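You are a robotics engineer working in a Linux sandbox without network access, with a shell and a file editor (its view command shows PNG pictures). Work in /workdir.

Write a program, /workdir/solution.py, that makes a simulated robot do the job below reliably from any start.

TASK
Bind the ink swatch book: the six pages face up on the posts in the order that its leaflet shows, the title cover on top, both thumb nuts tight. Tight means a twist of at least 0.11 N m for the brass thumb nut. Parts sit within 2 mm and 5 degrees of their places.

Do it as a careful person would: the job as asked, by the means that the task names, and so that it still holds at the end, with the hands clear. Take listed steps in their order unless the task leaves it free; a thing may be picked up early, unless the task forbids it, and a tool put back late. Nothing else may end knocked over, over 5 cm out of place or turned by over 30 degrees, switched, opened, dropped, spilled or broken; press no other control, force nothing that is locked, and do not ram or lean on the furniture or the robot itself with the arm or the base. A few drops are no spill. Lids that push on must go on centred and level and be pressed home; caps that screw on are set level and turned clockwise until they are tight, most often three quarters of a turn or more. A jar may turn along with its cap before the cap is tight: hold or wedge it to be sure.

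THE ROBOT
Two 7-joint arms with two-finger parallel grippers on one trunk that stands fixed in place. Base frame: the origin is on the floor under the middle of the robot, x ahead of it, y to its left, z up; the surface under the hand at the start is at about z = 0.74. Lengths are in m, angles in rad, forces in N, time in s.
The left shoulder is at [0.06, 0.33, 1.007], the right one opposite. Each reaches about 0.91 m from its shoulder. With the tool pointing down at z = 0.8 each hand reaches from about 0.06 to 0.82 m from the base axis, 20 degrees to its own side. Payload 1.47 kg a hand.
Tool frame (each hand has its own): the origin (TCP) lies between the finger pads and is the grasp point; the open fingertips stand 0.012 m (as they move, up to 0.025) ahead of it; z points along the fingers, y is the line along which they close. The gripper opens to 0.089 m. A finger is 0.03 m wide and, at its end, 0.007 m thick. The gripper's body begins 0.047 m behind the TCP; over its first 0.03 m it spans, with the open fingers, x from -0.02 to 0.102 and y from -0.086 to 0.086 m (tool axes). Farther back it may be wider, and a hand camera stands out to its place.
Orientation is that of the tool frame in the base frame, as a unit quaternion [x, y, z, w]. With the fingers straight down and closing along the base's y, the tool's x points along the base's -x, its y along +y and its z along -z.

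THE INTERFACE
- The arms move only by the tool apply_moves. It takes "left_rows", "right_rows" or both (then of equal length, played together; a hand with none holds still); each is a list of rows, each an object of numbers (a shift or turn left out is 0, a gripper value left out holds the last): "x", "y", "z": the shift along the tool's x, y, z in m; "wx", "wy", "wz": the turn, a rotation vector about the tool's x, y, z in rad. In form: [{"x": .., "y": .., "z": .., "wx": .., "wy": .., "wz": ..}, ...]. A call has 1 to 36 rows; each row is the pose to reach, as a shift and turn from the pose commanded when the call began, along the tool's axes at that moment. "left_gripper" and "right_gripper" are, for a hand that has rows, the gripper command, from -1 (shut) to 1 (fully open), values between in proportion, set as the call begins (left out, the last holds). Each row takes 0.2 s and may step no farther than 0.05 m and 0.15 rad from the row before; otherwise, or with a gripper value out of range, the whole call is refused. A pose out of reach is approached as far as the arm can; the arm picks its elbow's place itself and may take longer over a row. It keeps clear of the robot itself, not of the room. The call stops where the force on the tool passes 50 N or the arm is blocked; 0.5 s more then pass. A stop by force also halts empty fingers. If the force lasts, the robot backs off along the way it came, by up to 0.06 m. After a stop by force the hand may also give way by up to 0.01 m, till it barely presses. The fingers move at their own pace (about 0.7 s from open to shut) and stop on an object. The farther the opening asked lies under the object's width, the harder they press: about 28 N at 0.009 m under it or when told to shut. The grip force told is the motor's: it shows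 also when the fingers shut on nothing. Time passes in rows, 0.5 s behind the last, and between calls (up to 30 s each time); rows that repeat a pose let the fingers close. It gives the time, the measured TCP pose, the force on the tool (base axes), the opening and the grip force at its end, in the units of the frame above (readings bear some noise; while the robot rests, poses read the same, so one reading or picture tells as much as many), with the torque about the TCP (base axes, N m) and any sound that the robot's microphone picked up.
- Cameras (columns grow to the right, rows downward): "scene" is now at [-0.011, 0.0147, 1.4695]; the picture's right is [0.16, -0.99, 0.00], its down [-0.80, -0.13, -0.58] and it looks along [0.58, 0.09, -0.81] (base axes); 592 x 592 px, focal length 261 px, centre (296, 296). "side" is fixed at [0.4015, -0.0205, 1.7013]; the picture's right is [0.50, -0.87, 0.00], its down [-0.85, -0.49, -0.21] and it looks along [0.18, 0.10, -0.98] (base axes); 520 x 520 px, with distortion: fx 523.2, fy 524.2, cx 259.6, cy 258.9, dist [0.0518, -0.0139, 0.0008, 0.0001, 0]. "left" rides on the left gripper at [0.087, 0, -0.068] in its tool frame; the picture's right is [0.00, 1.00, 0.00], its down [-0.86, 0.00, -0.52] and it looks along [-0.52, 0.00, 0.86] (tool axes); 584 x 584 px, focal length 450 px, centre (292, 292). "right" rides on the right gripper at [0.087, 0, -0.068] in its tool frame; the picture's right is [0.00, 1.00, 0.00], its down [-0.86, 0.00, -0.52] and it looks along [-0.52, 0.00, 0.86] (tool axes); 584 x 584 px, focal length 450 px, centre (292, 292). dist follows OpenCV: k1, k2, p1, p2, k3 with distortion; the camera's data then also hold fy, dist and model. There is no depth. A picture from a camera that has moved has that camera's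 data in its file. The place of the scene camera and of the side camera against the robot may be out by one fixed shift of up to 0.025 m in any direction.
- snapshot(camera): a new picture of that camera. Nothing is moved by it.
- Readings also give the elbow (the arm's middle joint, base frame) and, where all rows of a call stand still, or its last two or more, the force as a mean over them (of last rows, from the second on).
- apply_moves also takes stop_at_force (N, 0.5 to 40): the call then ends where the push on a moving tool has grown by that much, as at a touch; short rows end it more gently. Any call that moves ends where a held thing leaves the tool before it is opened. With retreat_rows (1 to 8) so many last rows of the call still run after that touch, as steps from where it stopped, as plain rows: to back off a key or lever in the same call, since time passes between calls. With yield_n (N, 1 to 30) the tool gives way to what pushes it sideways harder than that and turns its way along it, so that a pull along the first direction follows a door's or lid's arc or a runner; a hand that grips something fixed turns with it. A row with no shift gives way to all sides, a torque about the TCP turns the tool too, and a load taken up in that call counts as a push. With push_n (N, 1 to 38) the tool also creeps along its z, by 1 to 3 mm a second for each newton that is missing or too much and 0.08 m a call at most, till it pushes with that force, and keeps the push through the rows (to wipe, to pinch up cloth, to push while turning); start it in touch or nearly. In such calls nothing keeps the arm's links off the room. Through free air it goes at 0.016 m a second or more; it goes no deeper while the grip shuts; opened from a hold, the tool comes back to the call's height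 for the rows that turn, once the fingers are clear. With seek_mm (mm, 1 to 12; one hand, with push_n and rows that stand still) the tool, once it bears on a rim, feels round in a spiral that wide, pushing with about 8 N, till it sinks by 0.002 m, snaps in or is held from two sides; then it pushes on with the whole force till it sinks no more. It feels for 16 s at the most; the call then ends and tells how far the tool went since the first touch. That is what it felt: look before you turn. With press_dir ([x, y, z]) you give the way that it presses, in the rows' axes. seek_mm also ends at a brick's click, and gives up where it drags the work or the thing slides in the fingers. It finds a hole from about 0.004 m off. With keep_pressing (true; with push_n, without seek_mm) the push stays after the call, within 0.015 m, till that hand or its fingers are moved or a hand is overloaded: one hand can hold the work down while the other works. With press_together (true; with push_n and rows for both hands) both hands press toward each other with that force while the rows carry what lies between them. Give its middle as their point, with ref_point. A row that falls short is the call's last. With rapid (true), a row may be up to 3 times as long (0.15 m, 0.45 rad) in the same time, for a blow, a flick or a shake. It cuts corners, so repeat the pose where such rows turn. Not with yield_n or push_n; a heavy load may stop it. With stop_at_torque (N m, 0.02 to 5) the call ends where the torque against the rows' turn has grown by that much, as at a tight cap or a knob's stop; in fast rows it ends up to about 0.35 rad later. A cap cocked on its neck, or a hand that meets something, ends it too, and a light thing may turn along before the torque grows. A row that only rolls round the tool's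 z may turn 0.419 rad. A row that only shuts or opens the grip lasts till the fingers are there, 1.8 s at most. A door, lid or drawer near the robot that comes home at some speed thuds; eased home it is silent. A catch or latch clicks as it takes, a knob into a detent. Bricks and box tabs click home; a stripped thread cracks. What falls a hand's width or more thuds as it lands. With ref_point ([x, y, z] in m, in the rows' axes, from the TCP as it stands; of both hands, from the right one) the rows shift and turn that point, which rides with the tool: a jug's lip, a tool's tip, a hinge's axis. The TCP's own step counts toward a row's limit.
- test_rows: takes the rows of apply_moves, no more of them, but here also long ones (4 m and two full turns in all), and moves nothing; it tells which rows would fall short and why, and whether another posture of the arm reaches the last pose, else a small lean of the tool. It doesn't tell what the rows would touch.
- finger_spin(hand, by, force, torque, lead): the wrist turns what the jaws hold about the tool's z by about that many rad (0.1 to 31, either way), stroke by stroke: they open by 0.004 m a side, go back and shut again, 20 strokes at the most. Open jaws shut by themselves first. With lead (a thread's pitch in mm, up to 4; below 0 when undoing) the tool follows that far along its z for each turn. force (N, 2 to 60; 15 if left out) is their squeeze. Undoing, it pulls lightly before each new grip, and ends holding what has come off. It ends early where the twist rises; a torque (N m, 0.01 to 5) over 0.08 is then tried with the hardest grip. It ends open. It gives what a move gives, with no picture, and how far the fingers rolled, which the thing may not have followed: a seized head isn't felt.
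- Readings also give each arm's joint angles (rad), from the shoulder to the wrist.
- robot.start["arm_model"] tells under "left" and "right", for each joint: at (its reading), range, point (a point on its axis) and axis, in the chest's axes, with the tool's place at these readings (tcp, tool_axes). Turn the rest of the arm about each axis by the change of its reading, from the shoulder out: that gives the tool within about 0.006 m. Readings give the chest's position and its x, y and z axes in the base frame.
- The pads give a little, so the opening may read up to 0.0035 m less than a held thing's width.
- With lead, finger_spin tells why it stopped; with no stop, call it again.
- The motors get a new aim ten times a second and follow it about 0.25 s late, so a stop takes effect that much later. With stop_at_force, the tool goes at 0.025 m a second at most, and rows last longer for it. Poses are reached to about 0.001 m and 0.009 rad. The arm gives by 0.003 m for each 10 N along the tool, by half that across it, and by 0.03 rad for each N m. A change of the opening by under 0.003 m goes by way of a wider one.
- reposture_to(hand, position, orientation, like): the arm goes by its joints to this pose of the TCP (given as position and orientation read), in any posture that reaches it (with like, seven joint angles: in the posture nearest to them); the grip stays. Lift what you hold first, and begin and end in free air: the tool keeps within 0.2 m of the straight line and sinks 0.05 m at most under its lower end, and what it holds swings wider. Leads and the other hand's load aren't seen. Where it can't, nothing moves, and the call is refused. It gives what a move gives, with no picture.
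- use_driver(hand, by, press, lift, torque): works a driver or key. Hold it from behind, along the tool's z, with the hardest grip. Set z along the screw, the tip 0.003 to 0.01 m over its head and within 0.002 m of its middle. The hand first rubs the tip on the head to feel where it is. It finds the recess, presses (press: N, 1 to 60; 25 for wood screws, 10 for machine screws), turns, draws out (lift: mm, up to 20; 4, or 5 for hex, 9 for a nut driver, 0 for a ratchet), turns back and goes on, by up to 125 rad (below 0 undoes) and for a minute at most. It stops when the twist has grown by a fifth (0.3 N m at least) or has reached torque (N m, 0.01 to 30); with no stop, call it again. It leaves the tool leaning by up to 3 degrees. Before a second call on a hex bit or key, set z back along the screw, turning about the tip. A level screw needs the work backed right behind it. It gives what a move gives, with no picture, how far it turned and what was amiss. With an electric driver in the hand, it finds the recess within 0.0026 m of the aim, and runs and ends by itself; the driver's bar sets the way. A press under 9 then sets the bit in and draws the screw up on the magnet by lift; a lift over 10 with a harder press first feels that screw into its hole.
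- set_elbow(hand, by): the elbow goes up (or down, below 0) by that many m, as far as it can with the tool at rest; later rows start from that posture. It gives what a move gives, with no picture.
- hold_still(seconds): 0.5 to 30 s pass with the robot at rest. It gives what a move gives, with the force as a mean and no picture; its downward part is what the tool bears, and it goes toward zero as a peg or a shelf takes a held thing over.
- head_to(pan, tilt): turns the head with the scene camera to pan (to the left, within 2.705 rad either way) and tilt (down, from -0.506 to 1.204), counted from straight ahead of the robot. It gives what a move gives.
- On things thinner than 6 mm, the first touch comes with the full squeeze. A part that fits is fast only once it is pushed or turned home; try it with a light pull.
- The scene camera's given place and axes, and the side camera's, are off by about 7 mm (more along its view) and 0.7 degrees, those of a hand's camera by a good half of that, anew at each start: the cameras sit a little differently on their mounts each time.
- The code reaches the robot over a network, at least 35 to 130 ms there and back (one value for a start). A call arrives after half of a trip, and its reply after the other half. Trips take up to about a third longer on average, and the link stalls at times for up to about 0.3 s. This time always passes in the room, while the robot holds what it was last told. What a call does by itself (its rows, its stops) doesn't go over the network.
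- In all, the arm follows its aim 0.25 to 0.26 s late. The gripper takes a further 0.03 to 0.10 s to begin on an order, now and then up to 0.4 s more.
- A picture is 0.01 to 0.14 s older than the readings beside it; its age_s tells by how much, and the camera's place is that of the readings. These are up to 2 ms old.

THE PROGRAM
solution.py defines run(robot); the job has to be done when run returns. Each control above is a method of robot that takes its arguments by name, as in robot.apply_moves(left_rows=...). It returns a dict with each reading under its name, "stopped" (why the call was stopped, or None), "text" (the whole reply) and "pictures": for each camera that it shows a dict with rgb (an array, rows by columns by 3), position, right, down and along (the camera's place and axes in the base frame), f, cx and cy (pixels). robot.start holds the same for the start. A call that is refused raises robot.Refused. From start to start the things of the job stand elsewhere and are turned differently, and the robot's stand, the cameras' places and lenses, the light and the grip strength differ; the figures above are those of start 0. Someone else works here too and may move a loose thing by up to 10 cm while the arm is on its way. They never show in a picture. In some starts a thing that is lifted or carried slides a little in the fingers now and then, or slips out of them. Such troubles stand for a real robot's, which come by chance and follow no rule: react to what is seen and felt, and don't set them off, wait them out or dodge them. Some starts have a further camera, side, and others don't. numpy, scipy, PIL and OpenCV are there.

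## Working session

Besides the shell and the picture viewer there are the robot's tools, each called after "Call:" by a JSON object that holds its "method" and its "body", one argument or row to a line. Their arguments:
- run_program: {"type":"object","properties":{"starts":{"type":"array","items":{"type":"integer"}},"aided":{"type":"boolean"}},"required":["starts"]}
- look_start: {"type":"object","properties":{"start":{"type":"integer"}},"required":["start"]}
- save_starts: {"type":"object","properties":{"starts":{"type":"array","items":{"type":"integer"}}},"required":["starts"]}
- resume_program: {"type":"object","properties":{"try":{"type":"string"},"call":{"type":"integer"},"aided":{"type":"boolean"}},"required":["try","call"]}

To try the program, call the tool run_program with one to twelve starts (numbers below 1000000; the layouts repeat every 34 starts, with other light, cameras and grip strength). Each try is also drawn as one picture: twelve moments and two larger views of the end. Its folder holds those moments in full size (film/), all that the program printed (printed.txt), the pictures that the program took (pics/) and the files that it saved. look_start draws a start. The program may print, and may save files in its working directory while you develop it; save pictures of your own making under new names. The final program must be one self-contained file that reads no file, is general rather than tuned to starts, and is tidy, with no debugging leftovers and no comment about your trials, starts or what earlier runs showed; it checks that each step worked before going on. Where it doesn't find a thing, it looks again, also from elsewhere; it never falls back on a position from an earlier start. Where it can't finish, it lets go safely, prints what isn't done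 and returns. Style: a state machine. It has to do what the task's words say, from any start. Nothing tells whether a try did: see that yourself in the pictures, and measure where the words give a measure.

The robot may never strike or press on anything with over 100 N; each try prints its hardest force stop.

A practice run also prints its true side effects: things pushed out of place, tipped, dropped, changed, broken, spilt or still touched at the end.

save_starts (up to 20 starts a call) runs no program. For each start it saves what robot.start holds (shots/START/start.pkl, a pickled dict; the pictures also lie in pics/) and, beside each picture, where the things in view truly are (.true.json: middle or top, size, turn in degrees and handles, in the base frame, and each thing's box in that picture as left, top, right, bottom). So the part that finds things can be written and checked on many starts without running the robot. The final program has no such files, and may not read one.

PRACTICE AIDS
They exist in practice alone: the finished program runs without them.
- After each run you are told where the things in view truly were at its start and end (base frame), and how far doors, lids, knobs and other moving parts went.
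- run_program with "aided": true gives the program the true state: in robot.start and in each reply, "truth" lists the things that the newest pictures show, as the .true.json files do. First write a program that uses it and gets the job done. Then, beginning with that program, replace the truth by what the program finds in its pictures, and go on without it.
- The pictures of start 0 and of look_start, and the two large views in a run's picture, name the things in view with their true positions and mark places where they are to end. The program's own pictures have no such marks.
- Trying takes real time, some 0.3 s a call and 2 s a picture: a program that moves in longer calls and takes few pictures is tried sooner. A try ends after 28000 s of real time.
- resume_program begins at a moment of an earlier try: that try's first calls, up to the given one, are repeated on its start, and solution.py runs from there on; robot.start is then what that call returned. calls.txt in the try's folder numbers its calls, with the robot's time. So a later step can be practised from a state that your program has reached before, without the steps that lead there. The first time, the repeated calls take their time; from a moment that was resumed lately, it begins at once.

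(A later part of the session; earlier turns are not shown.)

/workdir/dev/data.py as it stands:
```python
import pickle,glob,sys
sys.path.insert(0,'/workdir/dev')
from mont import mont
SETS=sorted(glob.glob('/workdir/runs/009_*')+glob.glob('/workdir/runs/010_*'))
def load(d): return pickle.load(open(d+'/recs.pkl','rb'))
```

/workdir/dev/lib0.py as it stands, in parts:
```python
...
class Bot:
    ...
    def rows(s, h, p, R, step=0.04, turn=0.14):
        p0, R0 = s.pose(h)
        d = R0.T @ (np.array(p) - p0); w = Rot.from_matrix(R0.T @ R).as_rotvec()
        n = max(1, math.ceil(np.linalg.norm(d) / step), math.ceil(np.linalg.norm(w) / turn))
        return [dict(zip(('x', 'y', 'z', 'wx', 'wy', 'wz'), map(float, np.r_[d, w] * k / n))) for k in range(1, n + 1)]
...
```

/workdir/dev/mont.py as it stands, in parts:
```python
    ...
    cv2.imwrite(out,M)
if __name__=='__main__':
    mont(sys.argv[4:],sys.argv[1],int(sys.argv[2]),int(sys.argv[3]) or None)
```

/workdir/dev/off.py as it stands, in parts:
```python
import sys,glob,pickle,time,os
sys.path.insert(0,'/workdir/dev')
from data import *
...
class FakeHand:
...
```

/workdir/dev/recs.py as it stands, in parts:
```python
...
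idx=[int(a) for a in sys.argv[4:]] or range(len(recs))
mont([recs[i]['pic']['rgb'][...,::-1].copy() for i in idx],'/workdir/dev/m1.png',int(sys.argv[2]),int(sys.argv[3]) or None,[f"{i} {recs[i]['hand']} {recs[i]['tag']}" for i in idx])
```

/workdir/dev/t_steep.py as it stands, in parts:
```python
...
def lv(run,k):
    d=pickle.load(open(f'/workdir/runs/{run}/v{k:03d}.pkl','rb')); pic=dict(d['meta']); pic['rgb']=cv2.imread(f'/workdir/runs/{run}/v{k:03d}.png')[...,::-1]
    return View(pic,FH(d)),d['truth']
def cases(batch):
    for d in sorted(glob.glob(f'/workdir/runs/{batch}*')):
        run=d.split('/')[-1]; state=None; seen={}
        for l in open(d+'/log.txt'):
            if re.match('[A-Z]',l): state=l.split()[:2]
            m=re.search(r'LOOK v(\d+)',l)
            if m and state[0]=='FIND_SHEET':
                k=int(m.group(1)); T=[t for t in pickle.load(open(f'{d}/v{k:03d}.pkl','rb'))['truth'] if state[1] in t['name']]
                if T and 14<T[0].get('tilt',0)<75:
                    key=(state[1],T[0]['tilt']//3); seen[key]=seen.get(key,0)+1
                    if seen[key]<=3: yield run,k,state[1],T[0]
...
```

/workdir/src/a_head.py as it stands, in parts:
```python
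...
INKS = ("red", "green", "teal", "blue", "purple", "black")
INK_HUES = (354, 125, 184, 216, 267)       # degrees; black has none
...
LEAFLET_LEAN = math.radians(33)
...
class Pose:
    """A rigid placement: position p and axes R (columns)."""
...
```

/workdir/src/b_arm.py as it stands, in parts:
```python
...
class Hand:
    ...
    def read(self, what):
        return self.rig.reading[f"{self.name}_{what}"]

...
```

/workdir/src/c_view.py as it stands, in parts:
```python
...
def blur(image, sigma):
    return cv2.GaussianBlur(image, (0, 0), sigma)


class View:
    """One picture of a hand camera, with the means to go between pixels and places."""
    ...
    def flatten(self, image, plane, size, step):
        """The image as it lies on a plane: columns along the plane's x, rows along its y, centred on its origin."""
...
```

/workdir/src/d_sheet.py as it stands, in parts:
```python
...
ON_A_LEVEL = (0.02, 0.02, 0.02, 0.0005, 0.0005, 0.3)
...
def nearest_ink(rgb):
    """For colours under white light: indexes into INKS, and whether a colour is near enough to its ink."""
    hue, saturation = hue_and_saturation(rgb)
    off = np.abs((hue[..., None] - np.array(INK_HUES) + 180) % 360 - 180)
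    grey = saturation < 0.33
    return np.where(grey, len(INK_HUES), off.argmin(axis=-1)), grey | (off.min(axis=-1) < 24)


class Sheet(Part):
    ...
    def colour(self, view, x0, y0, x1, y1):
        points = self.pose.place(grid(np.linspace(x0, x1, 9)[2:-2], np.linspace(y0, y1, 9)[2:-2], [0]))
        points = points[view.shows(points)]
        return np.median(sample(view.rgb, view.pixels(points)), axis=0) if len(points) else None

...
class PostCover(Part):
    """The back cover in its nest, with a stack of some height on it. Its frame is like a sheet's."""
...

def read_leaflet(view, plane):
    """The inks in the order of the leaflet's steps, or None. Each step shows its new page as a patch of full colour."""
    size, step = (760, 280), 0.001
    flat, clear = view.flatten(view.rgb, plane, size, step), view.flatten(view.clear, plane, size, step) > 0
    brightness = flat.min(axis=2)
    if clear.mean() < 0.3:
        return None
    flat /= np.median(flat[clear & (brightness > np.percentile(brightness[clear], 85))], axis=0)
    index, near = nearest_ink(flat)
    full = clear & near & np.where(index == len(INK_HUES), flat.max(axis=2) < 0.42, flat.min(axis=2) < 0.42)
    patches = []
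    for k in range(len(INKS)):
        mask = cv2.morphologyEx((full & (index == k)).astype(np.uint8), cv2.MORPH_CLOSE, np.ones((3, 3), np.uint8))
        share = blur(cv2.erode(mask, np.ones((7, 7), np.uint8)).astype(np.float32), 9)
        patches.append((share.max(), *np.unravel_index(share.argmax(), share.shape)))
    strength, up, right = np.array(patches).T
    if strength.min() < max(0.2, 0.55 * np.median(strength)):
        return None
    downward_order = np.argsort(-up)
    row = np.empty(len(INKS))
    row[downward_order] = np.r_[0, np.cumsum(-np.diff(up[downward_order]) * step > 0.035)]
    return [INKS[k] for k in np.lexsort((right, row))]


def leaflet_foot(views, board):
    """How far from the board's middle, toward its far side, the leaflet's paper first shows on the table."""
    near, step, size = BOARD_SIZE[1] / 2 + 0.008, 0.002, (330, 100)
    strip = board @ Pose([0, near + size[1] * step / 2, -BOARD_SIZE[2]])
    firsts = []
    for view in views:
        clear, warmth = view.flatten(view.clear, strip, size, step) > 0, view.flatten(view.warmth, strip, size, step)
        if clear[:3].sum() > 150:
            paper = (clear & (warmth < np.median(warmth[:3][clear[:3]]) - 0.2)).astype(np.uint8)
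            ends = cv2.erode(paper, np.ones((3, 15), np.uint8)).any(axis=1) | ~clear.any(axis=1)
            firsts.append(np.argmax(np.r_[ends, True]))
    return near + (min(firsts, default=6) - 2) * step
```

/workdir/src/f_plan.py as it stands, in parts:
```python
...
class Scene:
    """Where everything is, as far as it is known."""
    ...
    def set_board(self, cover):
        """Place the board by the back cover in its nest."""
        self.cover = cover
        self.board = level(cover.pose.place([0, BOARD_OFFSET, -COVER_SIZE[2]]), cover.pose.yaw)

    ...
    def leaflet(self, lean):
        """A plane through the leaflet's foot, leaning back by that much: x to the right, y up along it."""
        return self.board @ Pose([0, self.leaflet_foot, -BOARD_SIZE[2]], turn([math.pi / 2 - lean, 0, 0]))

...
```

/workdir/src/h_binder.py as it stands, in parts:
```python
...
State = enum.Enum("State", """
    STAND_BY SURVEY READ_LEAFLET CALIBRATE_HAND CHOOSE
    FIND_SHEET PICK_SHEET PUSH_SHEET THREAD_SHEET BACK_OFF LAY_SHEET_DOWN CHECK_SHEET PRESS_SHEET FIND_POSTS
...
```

```bash
cd /workdir; cat > dev/t_leaf2.py <<'EOF'
import sys
sys.path.insert(0,'/workdir/dev')
from off import *
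import re
def leaflet_case(run):
    log=open(f'{run}/log.txt').read().split('\n')
    out=[]
    for i,l in enumerate(log):
        if l.startswith('READ_LEAFLET'): c=int(re.search(r' c(\d+)',l).group(1))
        if 'read_leaflet' in l:
            k=int(re.search(r'LOOK v(\d+)',log[i-1]).group(1))
            s=pickle.load(open(f'{run}/s{c:03d}.pkl','rb')); v=pickle.load(open(f'{run}/v{k:03d}.pkl','rb'))
            h=FakeHand(v['hand']); h.opening=v['opening']; h.mount_error=Pose(v['mp'],v['mR']); h.frame_error=v['fe']
            view=View(dict(v['meta'],rgb=cv2.imread(f'{run}/v{k:03d}.png')[...,::-1]),h)
            sc=Scene(); sc.set_board(PostCover(Pose(*s['cover']),ON_A_LEVEL)); sc.leaflet_foot=s['foot']
            out.append((view,sc.leaflet(LEAFLET_LEAN)@Pose([0,0.18,0])))
    return out
if __name__=='__main__':
    view,plane=leaflet_case('/workdir/runs/024_start371')[0]
    size, step = (760, 280), 0.001
    flat, clear = view.flatten(view.rgb, plane, size, step), view.flatten(view.clear, plane, size, step) > 0
    raw=flat.copy()
    brightness = flat.min(axis=2)
    white=np.median(flat[clear & (brightness > np.percentile(brightness[clear], 85))], axis=0); print(white)
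    flat /= white
    index, near = nearest_ink(flat)
    full = clear & near & np.where(index == len(INK_HUES), flat.max(axis=2) < 0.42, flat.min(axis=2) < 0.42)
    ims=[raw[::-1,:,::-1].astype(np.uint8).copy()]
    for k in range(6):
        mask = cv2.morphologyEx((full & (index == k)).astype(np.uint8), cv2.MORPH_CLOSE, np.ones((3, 3), np.uint8))
        share = blur(cv2.erode(mask, np.ones((7, 7), np.uint8)).astype(np.float32), 9)
        u,r=np.unravel_index(share.argmax(), share.shape); print(INKS[k],share.max(),u,r)
        cv2.circle(ims[0],(int(r),int(279-u)),4,(0,255,255),1)
    ims.append(np.repeat((full[::-1]*255).astype(np.uint8)[...,None],3,2))
    cv2.imwrite('/workdir/dev/m1.png',np.vstack(ims))
EOF
cd dev && python3 t_leaf2.py
```

```text
[186.93 189.81 188.9 ]
red 0.6194336 93 491
green 0.48639667 93 375
teal 0.6125655 92 269
blue 0.63338643 185 577
purple 0.58204746 182 478
black 0.6936847 91 19
```

View /workdir/dev/m1.png

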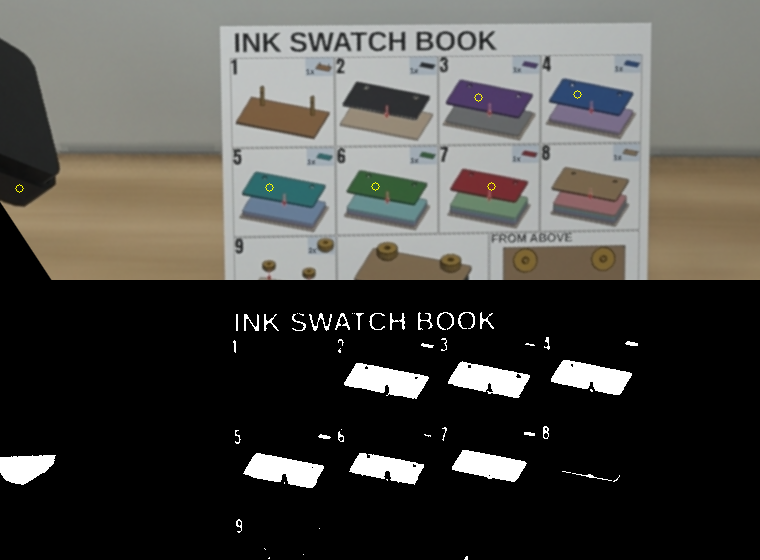

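```bash
cd /workdir; cp -r src /tmp/src_024; python3 - <<'EOF'
p='src/d_sheet.py'
s=open(p).read()
a=s.index('def read_leaflet(view, plane):'); b=s.index('def leaflet_foot')
new='''def largest_patch(mask, clear):
    """The area, column and row of a mask's largest solid patch that is seen whole; zeros if there is none."""
    mask = cv2.morphologyEx(mask.astype(np.uint8), cv2.MORPH_CLOSE, np.ones((3, 3), np.uint8))
    mask = cv2.morphologyEx(mask, cv2.MORPH_OPEN, np.ones((7, 7), np.uint8))
    count, labels, stats, middles = cv2.connectedComponentsWithStats(mask)
    cut = labels[cv2.erode(clear.astype(np.uint8), np.ones((9, 9), np.uint8), borderValue=0) == 0]
    return max(((stats[k, cv2.CC_STAT_AREA], *middles[k]) for k in range(1, count) if k not in cut), default=(0, 0, 0))


def read_leaflet(view, plane):
    """The inks in the order of the leaflet's steps, or None.

    Each step shows its new page as a patch of full colour. The patches must be alike in size and evenly spaced in rows.
    """
    size, step = (760, 320), 0.001
    flat, clear = view.flatten(view.rgb, plane, size, step), view.flatten(view.clear, plane, size, step) > 0
    brightness = flat.min(axis=2)
    if clear.mean() < 0.3:
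        return None
    flat /= np.median(flat[clear & (brightness > np.percentile(brightness[clear], 85))], axis=0)
    index, near = nearest_ink(flat)
    full = near & np.where(index == len(INK_HUES), flat.max(axis=2) < 0.42, flat.min(axis=2) < 0.42)
    area, right, up = np.array([largest_patch(full & (index == k), clear) for k in range(len(INKS))]).T
    if area.min() < max(300, 0.5 * np.median(area)) or area.max() > 2 * np.median(area):
        return None
    downward_order = np.argsort(-up)
    row = np.empty(len(INKS))
    row[downward_order] = np.r_[0, np.cumsum(-np.diff(up[downward_order]) * step > 0.035)]
    order = np.lexsort((right, row))
    spacing = np.diff(right[order])[np.diff(row[order]) == 0]
    if len(spacing) < 3 or spacing.max() > 1.35 * spacing.min():
        return None
    return [INKS[k] for k in order]


'''
open(p,'w').write(s[:a]+new+s[b:])
EOF
cat > dev/t_leaf3.py <<'EOF'
from t_leaf2 import *
import collections
src=open('/workdir/src/d_sheet.py').read(); a=src.index('def read_leaflet'); b=src.index('def leaflet_foot')
exec(src[a:b].replace('    if area.min() <','    DBG.append([area.min()/np.median(area),area.max()/np.median(area),area.min(),up.min(),up.max(),right.min(),right.max(),0])\n    if area.min() <').replace('    if len(spacing) < 3','    DBG[-1][-1]=spacing.max()/spacing.min()\n    if len(spacing) < 3'))
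DBG=[]; C=collections.Counter(); C2=collections.Counter()
for f in sorted(glob.glob('/workdir/runs/*/log.txt')):
    run=os.path.dirname(f)
    try: cases=leaflet_case(run)
    except Exception as e: print(run,'skip',repr(e)[:60]); continue
    for view,plane in cases:
        r=read_leaflet(view,plane); C[str(r)]+=1
        if r is None: print(run,DBG[-1])
        view.clear[4:-4,4:-4]=1; r=read_leaflet(view,plane); C2[str(r)]+=1; DBG.pop()
print(C); print('no finger mask',C2); D=np.array(DBG); print(D.min(0)); print(np.median(D,0)); print(D.max(0))
EOF
cd dev && python3 t_leaf3.py 2>&1 | tail -30
```

```text
/workdir/runs/015_start35 [np.float64(0.0), np.float64(1.1857734806629834), np.float64(0.0), np.float64(0.0), np.float64(230.89993823347746), np.float64(0.0), np.float64(474.0495049504951), 0]
/workdir/runs/015_start48 [np.float64(0.0), np.float64(1.1708524938096923), np.float64(0.0), np.float64(0.0), np.float64(217.86862244897958), np.float64(0.0), np.float64(438.53188775510205), 0]
/workdir/runs/015_start63 [np.float64(0.0), np.float64(1.1400841151730832), np.float64(0.0), np.float64(0.0), np.float64(210.55741488747836), np.float64(0.0), np.float64(449.3161180476731), 0]
/workdir/runs/016_start131 [np.float64(0.0), np.float64(1.1681606310505557), np.float64(0.0), np.float64(0.0), np.float64(218.6185303514377), np.float64(0.0), np.float64(437.68753836709635), 0]
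/workdir/runs/017_start137 [np.float64(0.0), np.float64(1.1800418702023727), np.float64(0.0), np.float64(0.0), np.float64(219.66231343283582), np.float64(0.0), np.float64(458.3051448846836), 0]
/workdir/runs/017_start148 [np.float64(0.0), np.float64(1.1737478411053541), np.float64(0.0), np.float64(0.0), np.float64(228.22408441961514), np.float64(0.0), np.float64(431.13966480446925), 0]
/workdir/runs/017_start165 [np.float64(0.0), np.float64(1.1598975484815222), np.float64(0.0), np.float64(0.0), np.float64(226.49288486416557), np.float64(0.0), np.float64(435.408832807571), 0]
/workdir/runs/018_start137 [np.float64(0.0), np.float64(1.1623108665749655), np.float64(0.0), np.float64(0.0), np.float64(215.49306431273644), np.float64(0.0), np.float64(455.64497041420117), 0]
/workdir/runs/018_start148 [np.float64(0.0), np.float64(1.1775898520084567), np.float64(0.0), np.float64(0.0), np.float64(224.58269720101782), np.float64(0.0), np.float64(431.3320610687023), 0]
/workdir/runs/018_start165 [np.float64(0.0), np.float64(1.1621818181818182), np.float64(0.0), np.float64(0.0), np.float64(225.85705003248862), np.float64(0.0), np.float64(438.2183979974969), 0]
/workdir/runs/018_start171 [np.float64(0.0), np.float64(1.1295726495726495), np.float64(0.0), np.float64(0.0), np.float64(227.21837633731906), np.float64(0.0), np.float64(454.55690072639226), 0]
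/workdir/runs/019_start184 [np.float64(0.0), np.float64(1.1346332404828225), np.float64(0.0), np.float64(0.0), np.float64(211.0302511415525), np.float64(0.0), np.float64(438.7083333333333), 0]
/workdir/runs/019_start190 [np.float64(0.0), np.float64(1.1490066225165563), np.float64(0.0), np.float64(0.0), np.float64(222.5506367495452), np.float64(0.0), np.float64(411.65821325648415), 0]
/workdir/runs/019_start199 [np.float64(0.0), np.float64(1.1321525885558583), np.float64(0.0), np.float64(0.0), np.float64(235.00061728395062), np.float64(0.0), np.float64(435.48255114320096), 0]
/workdir/runs/019_start205 [np.float64(0.0), np.float64(1.1667760998030203), np.float64(0.0), np.float64(0.0), np.float64(223.31783402001176), np.float64(0.0), np.float64(456.1665728756331), 0]
/workdir/runs/020_start216 [np.float64(0.0), np.float64(1.1838440111420614), np.float64(0.0), np.float64(0.0), np.float64(233.5006289308176), np.float64(0.0), np.float64(430.4075471698113), 0]
/workdir/runs/020_start228 [np.float64(0.0), np.float64(1.1216092654678451), np.float64(0.0), np.float64(0.0), np.float64(222.95489130434783), np.float64(0.0), np.float64(458.2553778268064), 0]
/workdir/runs/021_start286 [np.float64(0.0), np.float64(1.1677148846960168), np.float64(0.0), np.float64(0.0), np.float64(220.45205479452054), np.float64(0.0), np.float64(436.24159402241594), 0]
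/workdir/runs/021_start301 [np.float64(0.0), np.float64(1.1345947875758657), np.float64(0.0), np.float64(0.0), np.float64(231.18691000629326), np.float64(0.0), np.float64(425.654282115869), 0]
/workdir/runs/022_start318 [np.float64(0.0), np.float64(1.1662683509730283), np.float64(0.0), np.float64(0.0), np.float64(237.19305993690853), np.float64(0.0), np.float64(431.9671924290221), 0]
/workdir/runs/022_start320 [np.float64(0.0), np.float64(1.150259067357513), np.float64(0.0), np.float64(0.0), np.float64(222.22829386763814), np.float64(0.0), np.float64(431.3132969034608), 0]
/workdir/runs/022_start335 [np.float64(0.0), np.float64(1.1392572944297081), np.float64(0.0), np.float64(0.0), np.float64(218.6950354609929), np.float64(0.0), np.float64(430.57043073341094), 0]
/workdir/runs/024_start341 [np.float64(0.0), np.float64(1.1640599001663894), np.float64(0.0), np.float64(0.0), np.float64(217.8128407026045), np.float64(0.0), np.float64(457.83762149799884), 0]
/workdir/runs/024_start352 [np.float64(0.0), np.float64(1.1413333333333333), np.float64(0.0), np.float64(0.0), np.float64(230.17603911980441), np.float64(0.0), np.float64(435.6949877750611), 0]
/workdir/runs/024_start369 [np.float64(0.0), np.float64(1.1519163763066202), np.float64(0.0), np.float64(0.0), np.float64(215.47554697554696), np.float64(0.0), np.float64(437.38535995160316), 0]
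Counter({"['black', 'purple', 'blue', 'teal', 'green', 'red']": 91, 'None': 29})
no finger mask Counter({"['black', 'purple', 'blue', 'teal', 'green', 'red']": 119, 'None': 1})
[  0.     1.05   0.     0.   202.28   0.   411.66   0.  ]
[   0.8     1.11 1246.5   123.51  220.51  222.59  523.42    1.02]
[   0.88    1.19 1484.    148.49  248.58  296.11  607.42    1.08]
```

```bash
cd /workdir/dev; cat > /tmp/t.py <<'EOF'
import sys; sys.path.insert(0,'/workdir/dev')
from t_leaf2 import *
ims=[]
for run in ('015_start35','015_start48','019_start190','024_start369'):
    view,plane=leaflet_case('/workdir/runs/'+run)[0]
    size, step = (760, 320), 0.001
    flat, clear = view.flatten(view.rgb, plane, size, step), view.flatten(view.clear, plane, size, step) > 0
    flat[~clear]*=[1,0.5,0.5]
    ims.append(flat[::-1,:,::-1].astype(np.uint8))
cv2.imwrite('/workdir/dev/m1.png',np.vstack([np.hstack(ims[:2]),np.hstack(ims[2:])]))
EOF
python3 /tmp/t.py
```

```text
(no output)
```

View /workdir/dev/m1.png

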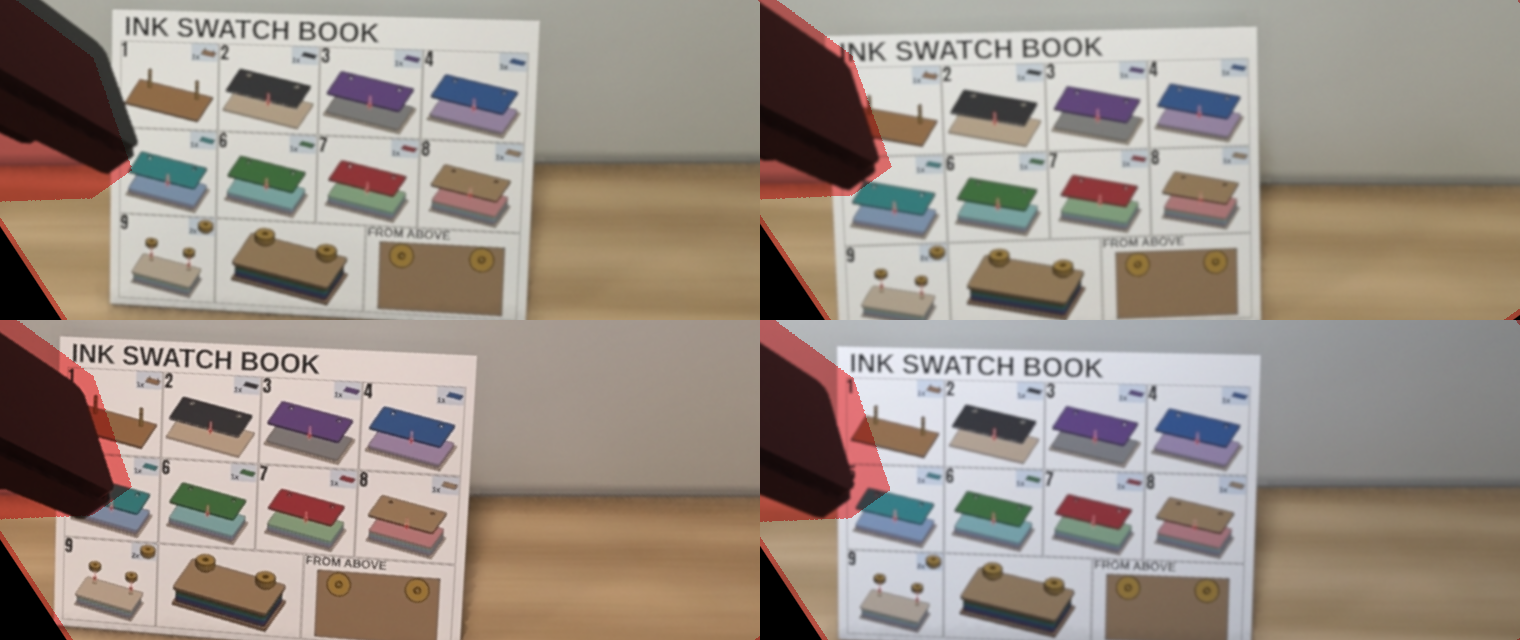

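```bash
cd /workdir; python3 - <<'EOF'
p='src/d_sheet.py'
s=open(p).read()
a=s.index('def largest_patch'); b=s.index('def read_leaflet')
new='''def largest_patch(mask, clear):
    """The area, column and row of a mask's largest solid patch that is not part of a finger; zeros if there is none."""
    mask = cv2.morphologyEx(mask.astype(np.uint8), cv2.MORPH_CLOSE, np.ones((3, 3), np.uint8))
    mask = cv2.morphologyEx(mask, cv2.MORPH_OPEN, np.ones((7, 7), np.uint8))
    count, labels, stats, middles = cv2.connectedComponentsWithStats(mask)
    patches = [(stats[k, cv2.CC_STAT_AREA], *middles[k]) for k in range(1, count) if clear[labels == k].mean() > 0.7]
    return max(patches, default=(0, 0, 0))


'''
open(p,'w').write(s[:a]+new+s[b:])
EOF
cd dev && python3 t_leaf3.py 2>&1 | tail -30 | cut -c1-200
```

```text
/workdir/runs/019_start190 [np.float64(0.48013245033112584), np.float64(1.1490066225165563), np.float64(725.0), np.float64(131.71518544436668), np.float64(222.5506367495452), np.float64(127.1751724137
/workdir/runs/021_start301 [np.float64(0.0), np.float64(1.1345947875758657), np.float64(0.0), np.float64(0.0), np.float64(231.18691000629326), np.float64(0.0), np.float64(425.654282115869), 0]
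Counter({"['black', 'purple', 'blue', 'teal', 'green', 'red']": 118, 'None': 2})
no finger mask Counter({'None': 120})
[  0.     1.05   0.     0.   202.28   0.   411.66   0.  ]
[   0.81    1.1  1260.5   127.13  220.51  222.59  523.42    1.02]
[   0.88    1.18 1484.    148.99  248.58  296.11  607.42    1.08]
```

```bash
cd /workdir; grep -n -A1 "finger\|_torque=" runs/024_start341/log.txt | cut -c1-520 | head -30; grep -h TWIST runs/024_*/log.txt | cut -c1-420 | head -8
```

```text
752:    c422 t757 finger r n0 [616.5  51.9 804.8] y44 p1 r-1 o31.0 g0 F[ 0.  -0.2  0.8] el[ 25.1 -14.8 114.4] q[ 0.8  0.9 -0.4  2.8] by=31.0 force=15 torque=0.16 lead=0.8 
753:      >> fingers rolled: 18.675 | strokes: 7 [-0.02, 0.01, 0.0]
754-    c423 t758 apply_ r n2 [617.2  53.1 823.9] y44 p1 r-1 o31.0 g0 F[-0.1  0.6  0.1] el[ 24.9 -15.2 115.1] q[ 0.8  0.9 -0.4  2.8]  
--
762:    c428 t827 finger r n0 [616.8  50.4 802.2] y44 p0 r0 o30.8 g0 F[ 0.1  0.  -0.3] el[ 25.5 -14.8 114.3] q[ 0.8  0.9 -0.4  2.8] by=31.0 force=15 torque=0.16 lead=0.8 
763:      >> fingers rolled: 18.675 | strokes: 7 [-0.02, -0.02, -0.01]
764-    c429 t828 apply_ r n2 [616.6  50.2 822.2] y44 p0 r0 o30.8 g0 F[ 0.1 -0.6  0.8] el[ 24.9 -15.1 115.2] q[ 0.8  0.9 -0.4  2.8]  
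--
772:    c434 t862 finger r n0 [617.4  51.5 801.4] y-168 p-0 r-0 o29.8 g0 F[ 0.  -0.6  0.4] el[ 28.1 -18.6 114.7] q[0.5 0.9 0.1 0.4] by=31.0 force=15 torque=0.16 lead=0.8 STOP the twist at the wrist rose to the torque asked for
773:      >> fingers rolled: 3.037 | strokes: 4 | stopped: the twist at the wrist rose to the torque asked for [0.01, -0.01, -0.02]
774-    c435 t863 apply_ r n2 [617.7  50.8 822. ] y-168 p-0 r-0 o29.8 g0 F[ 0.6 -0.6  0.2] el[ 28.1 -19.1 115.4] q[0.5 0.9 0.1 0.4]  
--
900:    c507 t1050 finger l n0 [617.1 -11.9 805. ] y-32 p1 r-1 o30.8 g0 F[-0.4  0.2 -0.1] el[ 31.4  27.4 114.9] q[ 0.1  0.9  0.7 -2.8] by=31.0 force=15 torque=0.16 lead=0.8 
901:      >> fingers rolled: 18.85 | strokes: 7 [0.0, 0.0, 0.0]
902-    c508 t1051 apply_ l n2 [617.9 -12.5 824.2] y-32 p1 r-1 o30.8 g0 F[-1.5 -0.5 -0.4] el[ 31.3  27.4 115.5] q[ 0.1  0.9  0.7 -2.8]  
--
910:    c513 t1121 finger l n0 [616.2 -12.6 803.7] y-32 p1 r-0 o30.8 g0 F[1.  0.5 0. ] el[ 31.4  26.9 115.4] q[ 0.1  0.9  0.7 -2.8] by=31.0 force=15 torque=0.16 lead=0.8 
911:      >> fingers rolled: 18.85 | strokes: 7 [-0.01, 0.01, 0.03]
912-    c514 t1122 apply_ l n2 [616.7 -12.5 824.3] y-32 p1 r-0 o30.8 g0 F[0.4 0.6 0. ] el[ 31.1  27.3 115.6] q[ 0.1  0.9  0.7 -2.9]  
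--
920:    c519 t1147 finger l n0 [617.2 -13.1 801.6] y151 p-0 r-0 o30.0 g0 F[ 0.  -1.  -0.1] el[ 28.   20.9 117. ] q[0.5 0.8 0.1 0.1] by=31.0 force=15 torque=0.16 lead=0.8 STOP the twist at the wrist rose to the torque asked for
921:      >> fingers rolled: 0.75 | strokes: 2 | stopped: the twist at the wrist rose to the torque asked for [0.0, 0.0, 0.0]
922-    c520 t1148 apply_ l n2 [618.6 -13.2 822.3] y151 p-0 r-0 o30.0 g0 F[-0.4  0.4 -0.2] el[ 27.5  21.2 117.6] q[0.5 0.8 0.1 0.1]  
--
931:    c526 t1160 apply_ l n17 [616.3  51.3 799.2] y147 p0 r0 o19.9 g22 F[1.1 0.6 1. ] el[ 27.3  23.9 119.3] q[ 0.4  0.7  0.1 -0. ] _torque=0.16 push_n=3 ess_dir=[ 0. -0.  1.] STOP stopped in row 10 (left hand): the torque grew by the amount asked; the commanded pose is now the measured one
932-      >> left joints allow a turn about the tool's z of: [3.316, -3.491] | stopped in row 10 (left hand): the torque grew by the amount asked; the commanded pose is now the measured one [-0.03, 0.04, -0.01]
--
943:    c534 t1175 apply_ l n17 [616.4 -14.2 798.7] y98 p-0 r0 o19.9 g22 F[1.  0.7 0.6] el[ 29.1  22.9 116.5] q[ 0.4  0.8  0.3 -0.7] _torque=0.16 push_n=3 ess_dir=[-0. -0.  1.] STOP stopped in row 17 (left hand): the torque grew by the amount asked; the commanded pose is now the measured one
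944-      >> left joints allow a turn about the tool's z of: [2.618, -4.189] | stopped in row 17 (left hand): the torque grew by the amount asked; the commanded pose is now the measured one [0.02, 0.08, -0.07]
      TWIST 0 [0.06, 0.05, 0.06, 0.02, 0.04, 0.05, 0.07, 0.04, 0.02, 0.07, 0.06, 0.06, 0.05, 0.03, 0.08, 0.03, 0.05, -0.01, 0.05, 0.07, 0.07, -0.01, 0.07, 0.08, 0.03, 0.06, -0.0, -0.0, 0.05] [(0.052, 96.0), (-0.012, 3.0), (0.02, -90.0)] -> [(0.052, 90.0), (-0.012, 2.0), (0.02, -90.0)]
      TWIST 1 [0.02, 0.06, 0.06, 0.07, 0.04, 0.04, 0.02, 0.02, 0.03, 0.03, 0.05, 0.07, 0.06, 0.03, 0.06, 0.03, 0.07, 0.05, 0.07, 0.04, 0.06, 0.05, 0.05, 0.08, 0.06, 0.07, 0.06, 0.04, 0.06] [(0.052, 90.0), (-0.012, 2.0), (0.02, -90.0)] -> [(0.052, 90.0), (-0.012, -4.0), (0.021, -91.0)]
      TWIST 0 [0.03, 0.04, 0.07, 0.04, 0.02, 0.06, 0.04, 0.04, 0.04, 0.06, 0.04, 0.09, 0.04, 0.01, 0.05, 0.06, 0.07, 0.01, 0.04, 0.02, 0.03, 0.06, 0.05, 0.04, 0.03, 0.03, 0.01, 0.03, 0.04] [(0.003, -63.0), (-0.061, 158.0), (-0.03, -89.0)] -> [(0.002, -72.0), (-0.062, 157.0), (-0.029, -91.0)]
      TWIST 1 [0.06, 0.08, 0.07, 0.07, 0.04, 0.06, 0.08, 0.09, 0.04, 0.06, 0.1, 0.07, 0.07, 0.06, 0.08, 0.08, 0.08, 0.06, 0.09, 0.07, 0.06, 0.03, 0.02, 0.06, 0.07, 0.03, 0.08, 0.07, 0.06] [(0.002, -72.0), (-0.062, 157.0), (-0.029, -91.0)] -> [(0.003, -72.0), (-0.061, 151.0), (-0.029, -91.0)]
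      TWIST 0 [0.02, 0.06, 0.08, 0.07, 0.1, 0.11, 0.05, 0.15, 0.09, 0.1, 0.08, 0.04, 0.07, 0.1, 0.12, 0.04, 0.08, 0.13, 0.09, 0.07, 0.1, 0.06, 0.08, 0.13, 0.09, 0.08, 0.11, 0.07, 0.14] [(0.052, 6.0), (-0.012, 170.0), (0.019, -89.0)] -> [(0.051, -2.0), (-0.013, 169.0), (0.019, -90.0)]
      TWIST 1 [0.04, 0.03, 0.04, 0.05, 0.06, 0.06, 0.08, 0.04, 0.04, 0.04, 0.03, 0.06, 0.04, 0.04, 0.06, 0.05, 0.05, 0.06, 0.05, 0.05, 0.07, 0.04, 0.07, 0.01, 0.04, 0.03, 0.06, 0.01, 0.08] [(0.051, -2.0), (-0.013, 169.0), (0.019, -90.0)] -> [(0.051, -3.0), (-0.013, 162.0), (0.02, -91.0)]
      TWIST 0 [0.09, 0.11, 0.06, 0.08, 0.1, 0.09, 0.1, 0.07, 0.06, 0.07, 0.06, 0.07, 0.06, 0.07, 0.07, 0.08, 0.07, 0.08, 0.07, 0.09, 0.05, 0.1, 0.1, 0.08, 0.04, 0.1, 0.12, 0.08, 0.07] [(0.038, -156.0), (0.102, -124.0), (0.07, -90.0)] -> [(0.039, -156.0), (0.103, -136.0), (0.071, -90.0)]
      TWIST 1 [0.08, 0.07, 0.07, 0.06, 0.11, 0.06, 0.08, 0.08, 0.06, 0.1, 0.07, 0.1, 0.08, 0.1, 0.11, 0.09, 0.1, 0.08, 0.11, 0.1, 0.11, 0.08, 0.1, 0.09, 0.08, 0.1, 0.11, 0.12, 0.1] [(0.039, -156.0), (0.103, -136.0), (0.071, -90.0)] -> [(0.039, -162.0), (0.103, -136.0), (0.071, -90.0)]
```

```bash
cd /workdir; grep -c "passed its limit" runs/*/log.txt | grep -v ":0"; grep -h -B1 "passed its limit" runs/0[12]*/log.txt | cut -c1-190 | head -30; echo; grep -h "plan_sheet_grasp" runs/02*/log.txt | grep -o "open[0-9]* touch[A-Za-z]*" | sort | uniq -c; ls runs/024_start371 | grep -v "^[sv][0-9]"; cat dev/ex11.py; cat dev/build.sh
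```

```text
runs/024_start371/log.txt:1
    c136 t317 apply_ l n11 [496.8 119.9 778.1] y97 p-21 r-4 o68.7 g0 F[-0.4 -0.3  0.2] el[ 20.   31.9 127.1] q[-0.1  0.3  0.5 -1.6] t_force=3.5 STOP stopped in row 11 (left hand): the force 
    c137 t318 apply_ l n1 [495.  120.8 780.6] y97 p-20 r-4 o52.1 g28 F[-0.2 -0.1  0.3] el[ 20.   31.8 127.2] q[-0.1  0.3  0.5 -1.6] gripper=-0.1 STOP stopped in row 1 (left hand): the force 

      9 open58 touchTrue
      4 open62 touchTrue
      2 open63 touchFalse
    780 open64 touchFalse
    230 open64 touchTrue
     13 open67 touchTrue
    114 open68 touchFalse
     42 open68 touchTrue
     24 open69 touchFalse
     22 open69 touchTrue
      6 open73 touchFalse
     13 open73 touchTrue
      6 open75 touchFalse
      4 open75 touchTrue
      3 open79 touchFalse
      2 open79 touchTrue
      2 open80 touchFalse
      6 open80 touchTrue
      1 open84 touchTrue
      6 open85 touchFalse
     24 open85 touchTrue
calls.txt
film
film.png
log.txt
pics
printed.txt
solution.py
# drop sheets (by chance) and nuts once on purpose; shift the believed posts once
_thread = Binder.thread_sheet
_dropped = set()
def _rng(self): return np.random.default_rng(int(abs(self.hand.pose.p).sum() * 1e7))
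def _thread2(self):
    if self.job in _dropped: return _thread(self)
    _dropped.add(self.job)
    rng = _rng(self)
    scene, hand = self.scene, self.hand
    if 'shift' not in _dropped and rng.random() < 0.05:
        _dropped.add('shift'); by = rng.uniform(0.002, 0.005) * heading(rng.uniform(0, 6.3))
        _log('      SHIFT', by * 1e3); scene.cover.pose = scene.cover.pose.shifted(by)
        return _thread(self)
    seat = threading_pose(scene, hand, self.job, self.grip, self.width)[1]
    if seat is None or rng.random() < 0.45: return _thread(self)
    holes = HOLES - UP * sheet_size(self.job)[2]
    above = seat.raised(scene.post_top + TRAVEL_GAP - (seat @ self.grip).place(holes)[:, 2].min())
    if rng.random() < 0.4:
        at = above.nudged(np.r_[rng.normal(0, 0.007, 2), 0, 0, 0, rng.normal(0, 0.06)])
    else:
        poses = hand.between(Pose([*hand.pose.p[:2], above.p[2]], hand.pose.R), above, 0.005)
        at = poses[int(rng.uniform(0.05, 0.97) * len(poses))]
    self.go(at, load=self.sheet_load())
    hand.set_opening(self.width + 0.008)
    raise Trouble("dropped on purpose")
Binder.thread_sheet = _thread2
_set = Binder.set_nut
def _set2(self):
    if (self.job, 2) in _dropped: return _set(self)
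    _dropped.add((self.job, 2) if self.job in _dropped else self.job)
    rng = _rng(self); scene, hand = self.scene, self.hand
    pose = nut_on_post_pose(scene, hand, self.job, self.grip, -0.2 * NUT_SLIDE)[1]
    if pose is None: return _set(self)
    above = pose.raised(TRAVEL_GAP)
    if rng.random() < 0.55:
        at = above.shifted(np.r_[rng.normal(0, 0.012, 2), 0])
    else:
        poses = hand.between(Pose([*hand.pose.p[:2], above.p[2]], hand.pose.R), above, 0.005)
        at = poses[int(rng.uniform(0.05, 0.97) * len(poses))]
    self.go(at, load=self.nut_load())
    hand.set_opening(self.width + 0.008)
    raise Trouble("dropped on purpose")
Binder.set_nut = _set2
#!/bin/bash
cd /workdir
if [ "$1" = final ]; then cat src/[a-z]_*.py > solution.py; else cat src/[a-z]_*.py dev/z_dev.py $1 > solution.py; fi
python3 -m py_compile solution.py && python3 -m pyflakes solution.py 2>/dev/null | head; rm -rf __pycache__; wc solution.py
```

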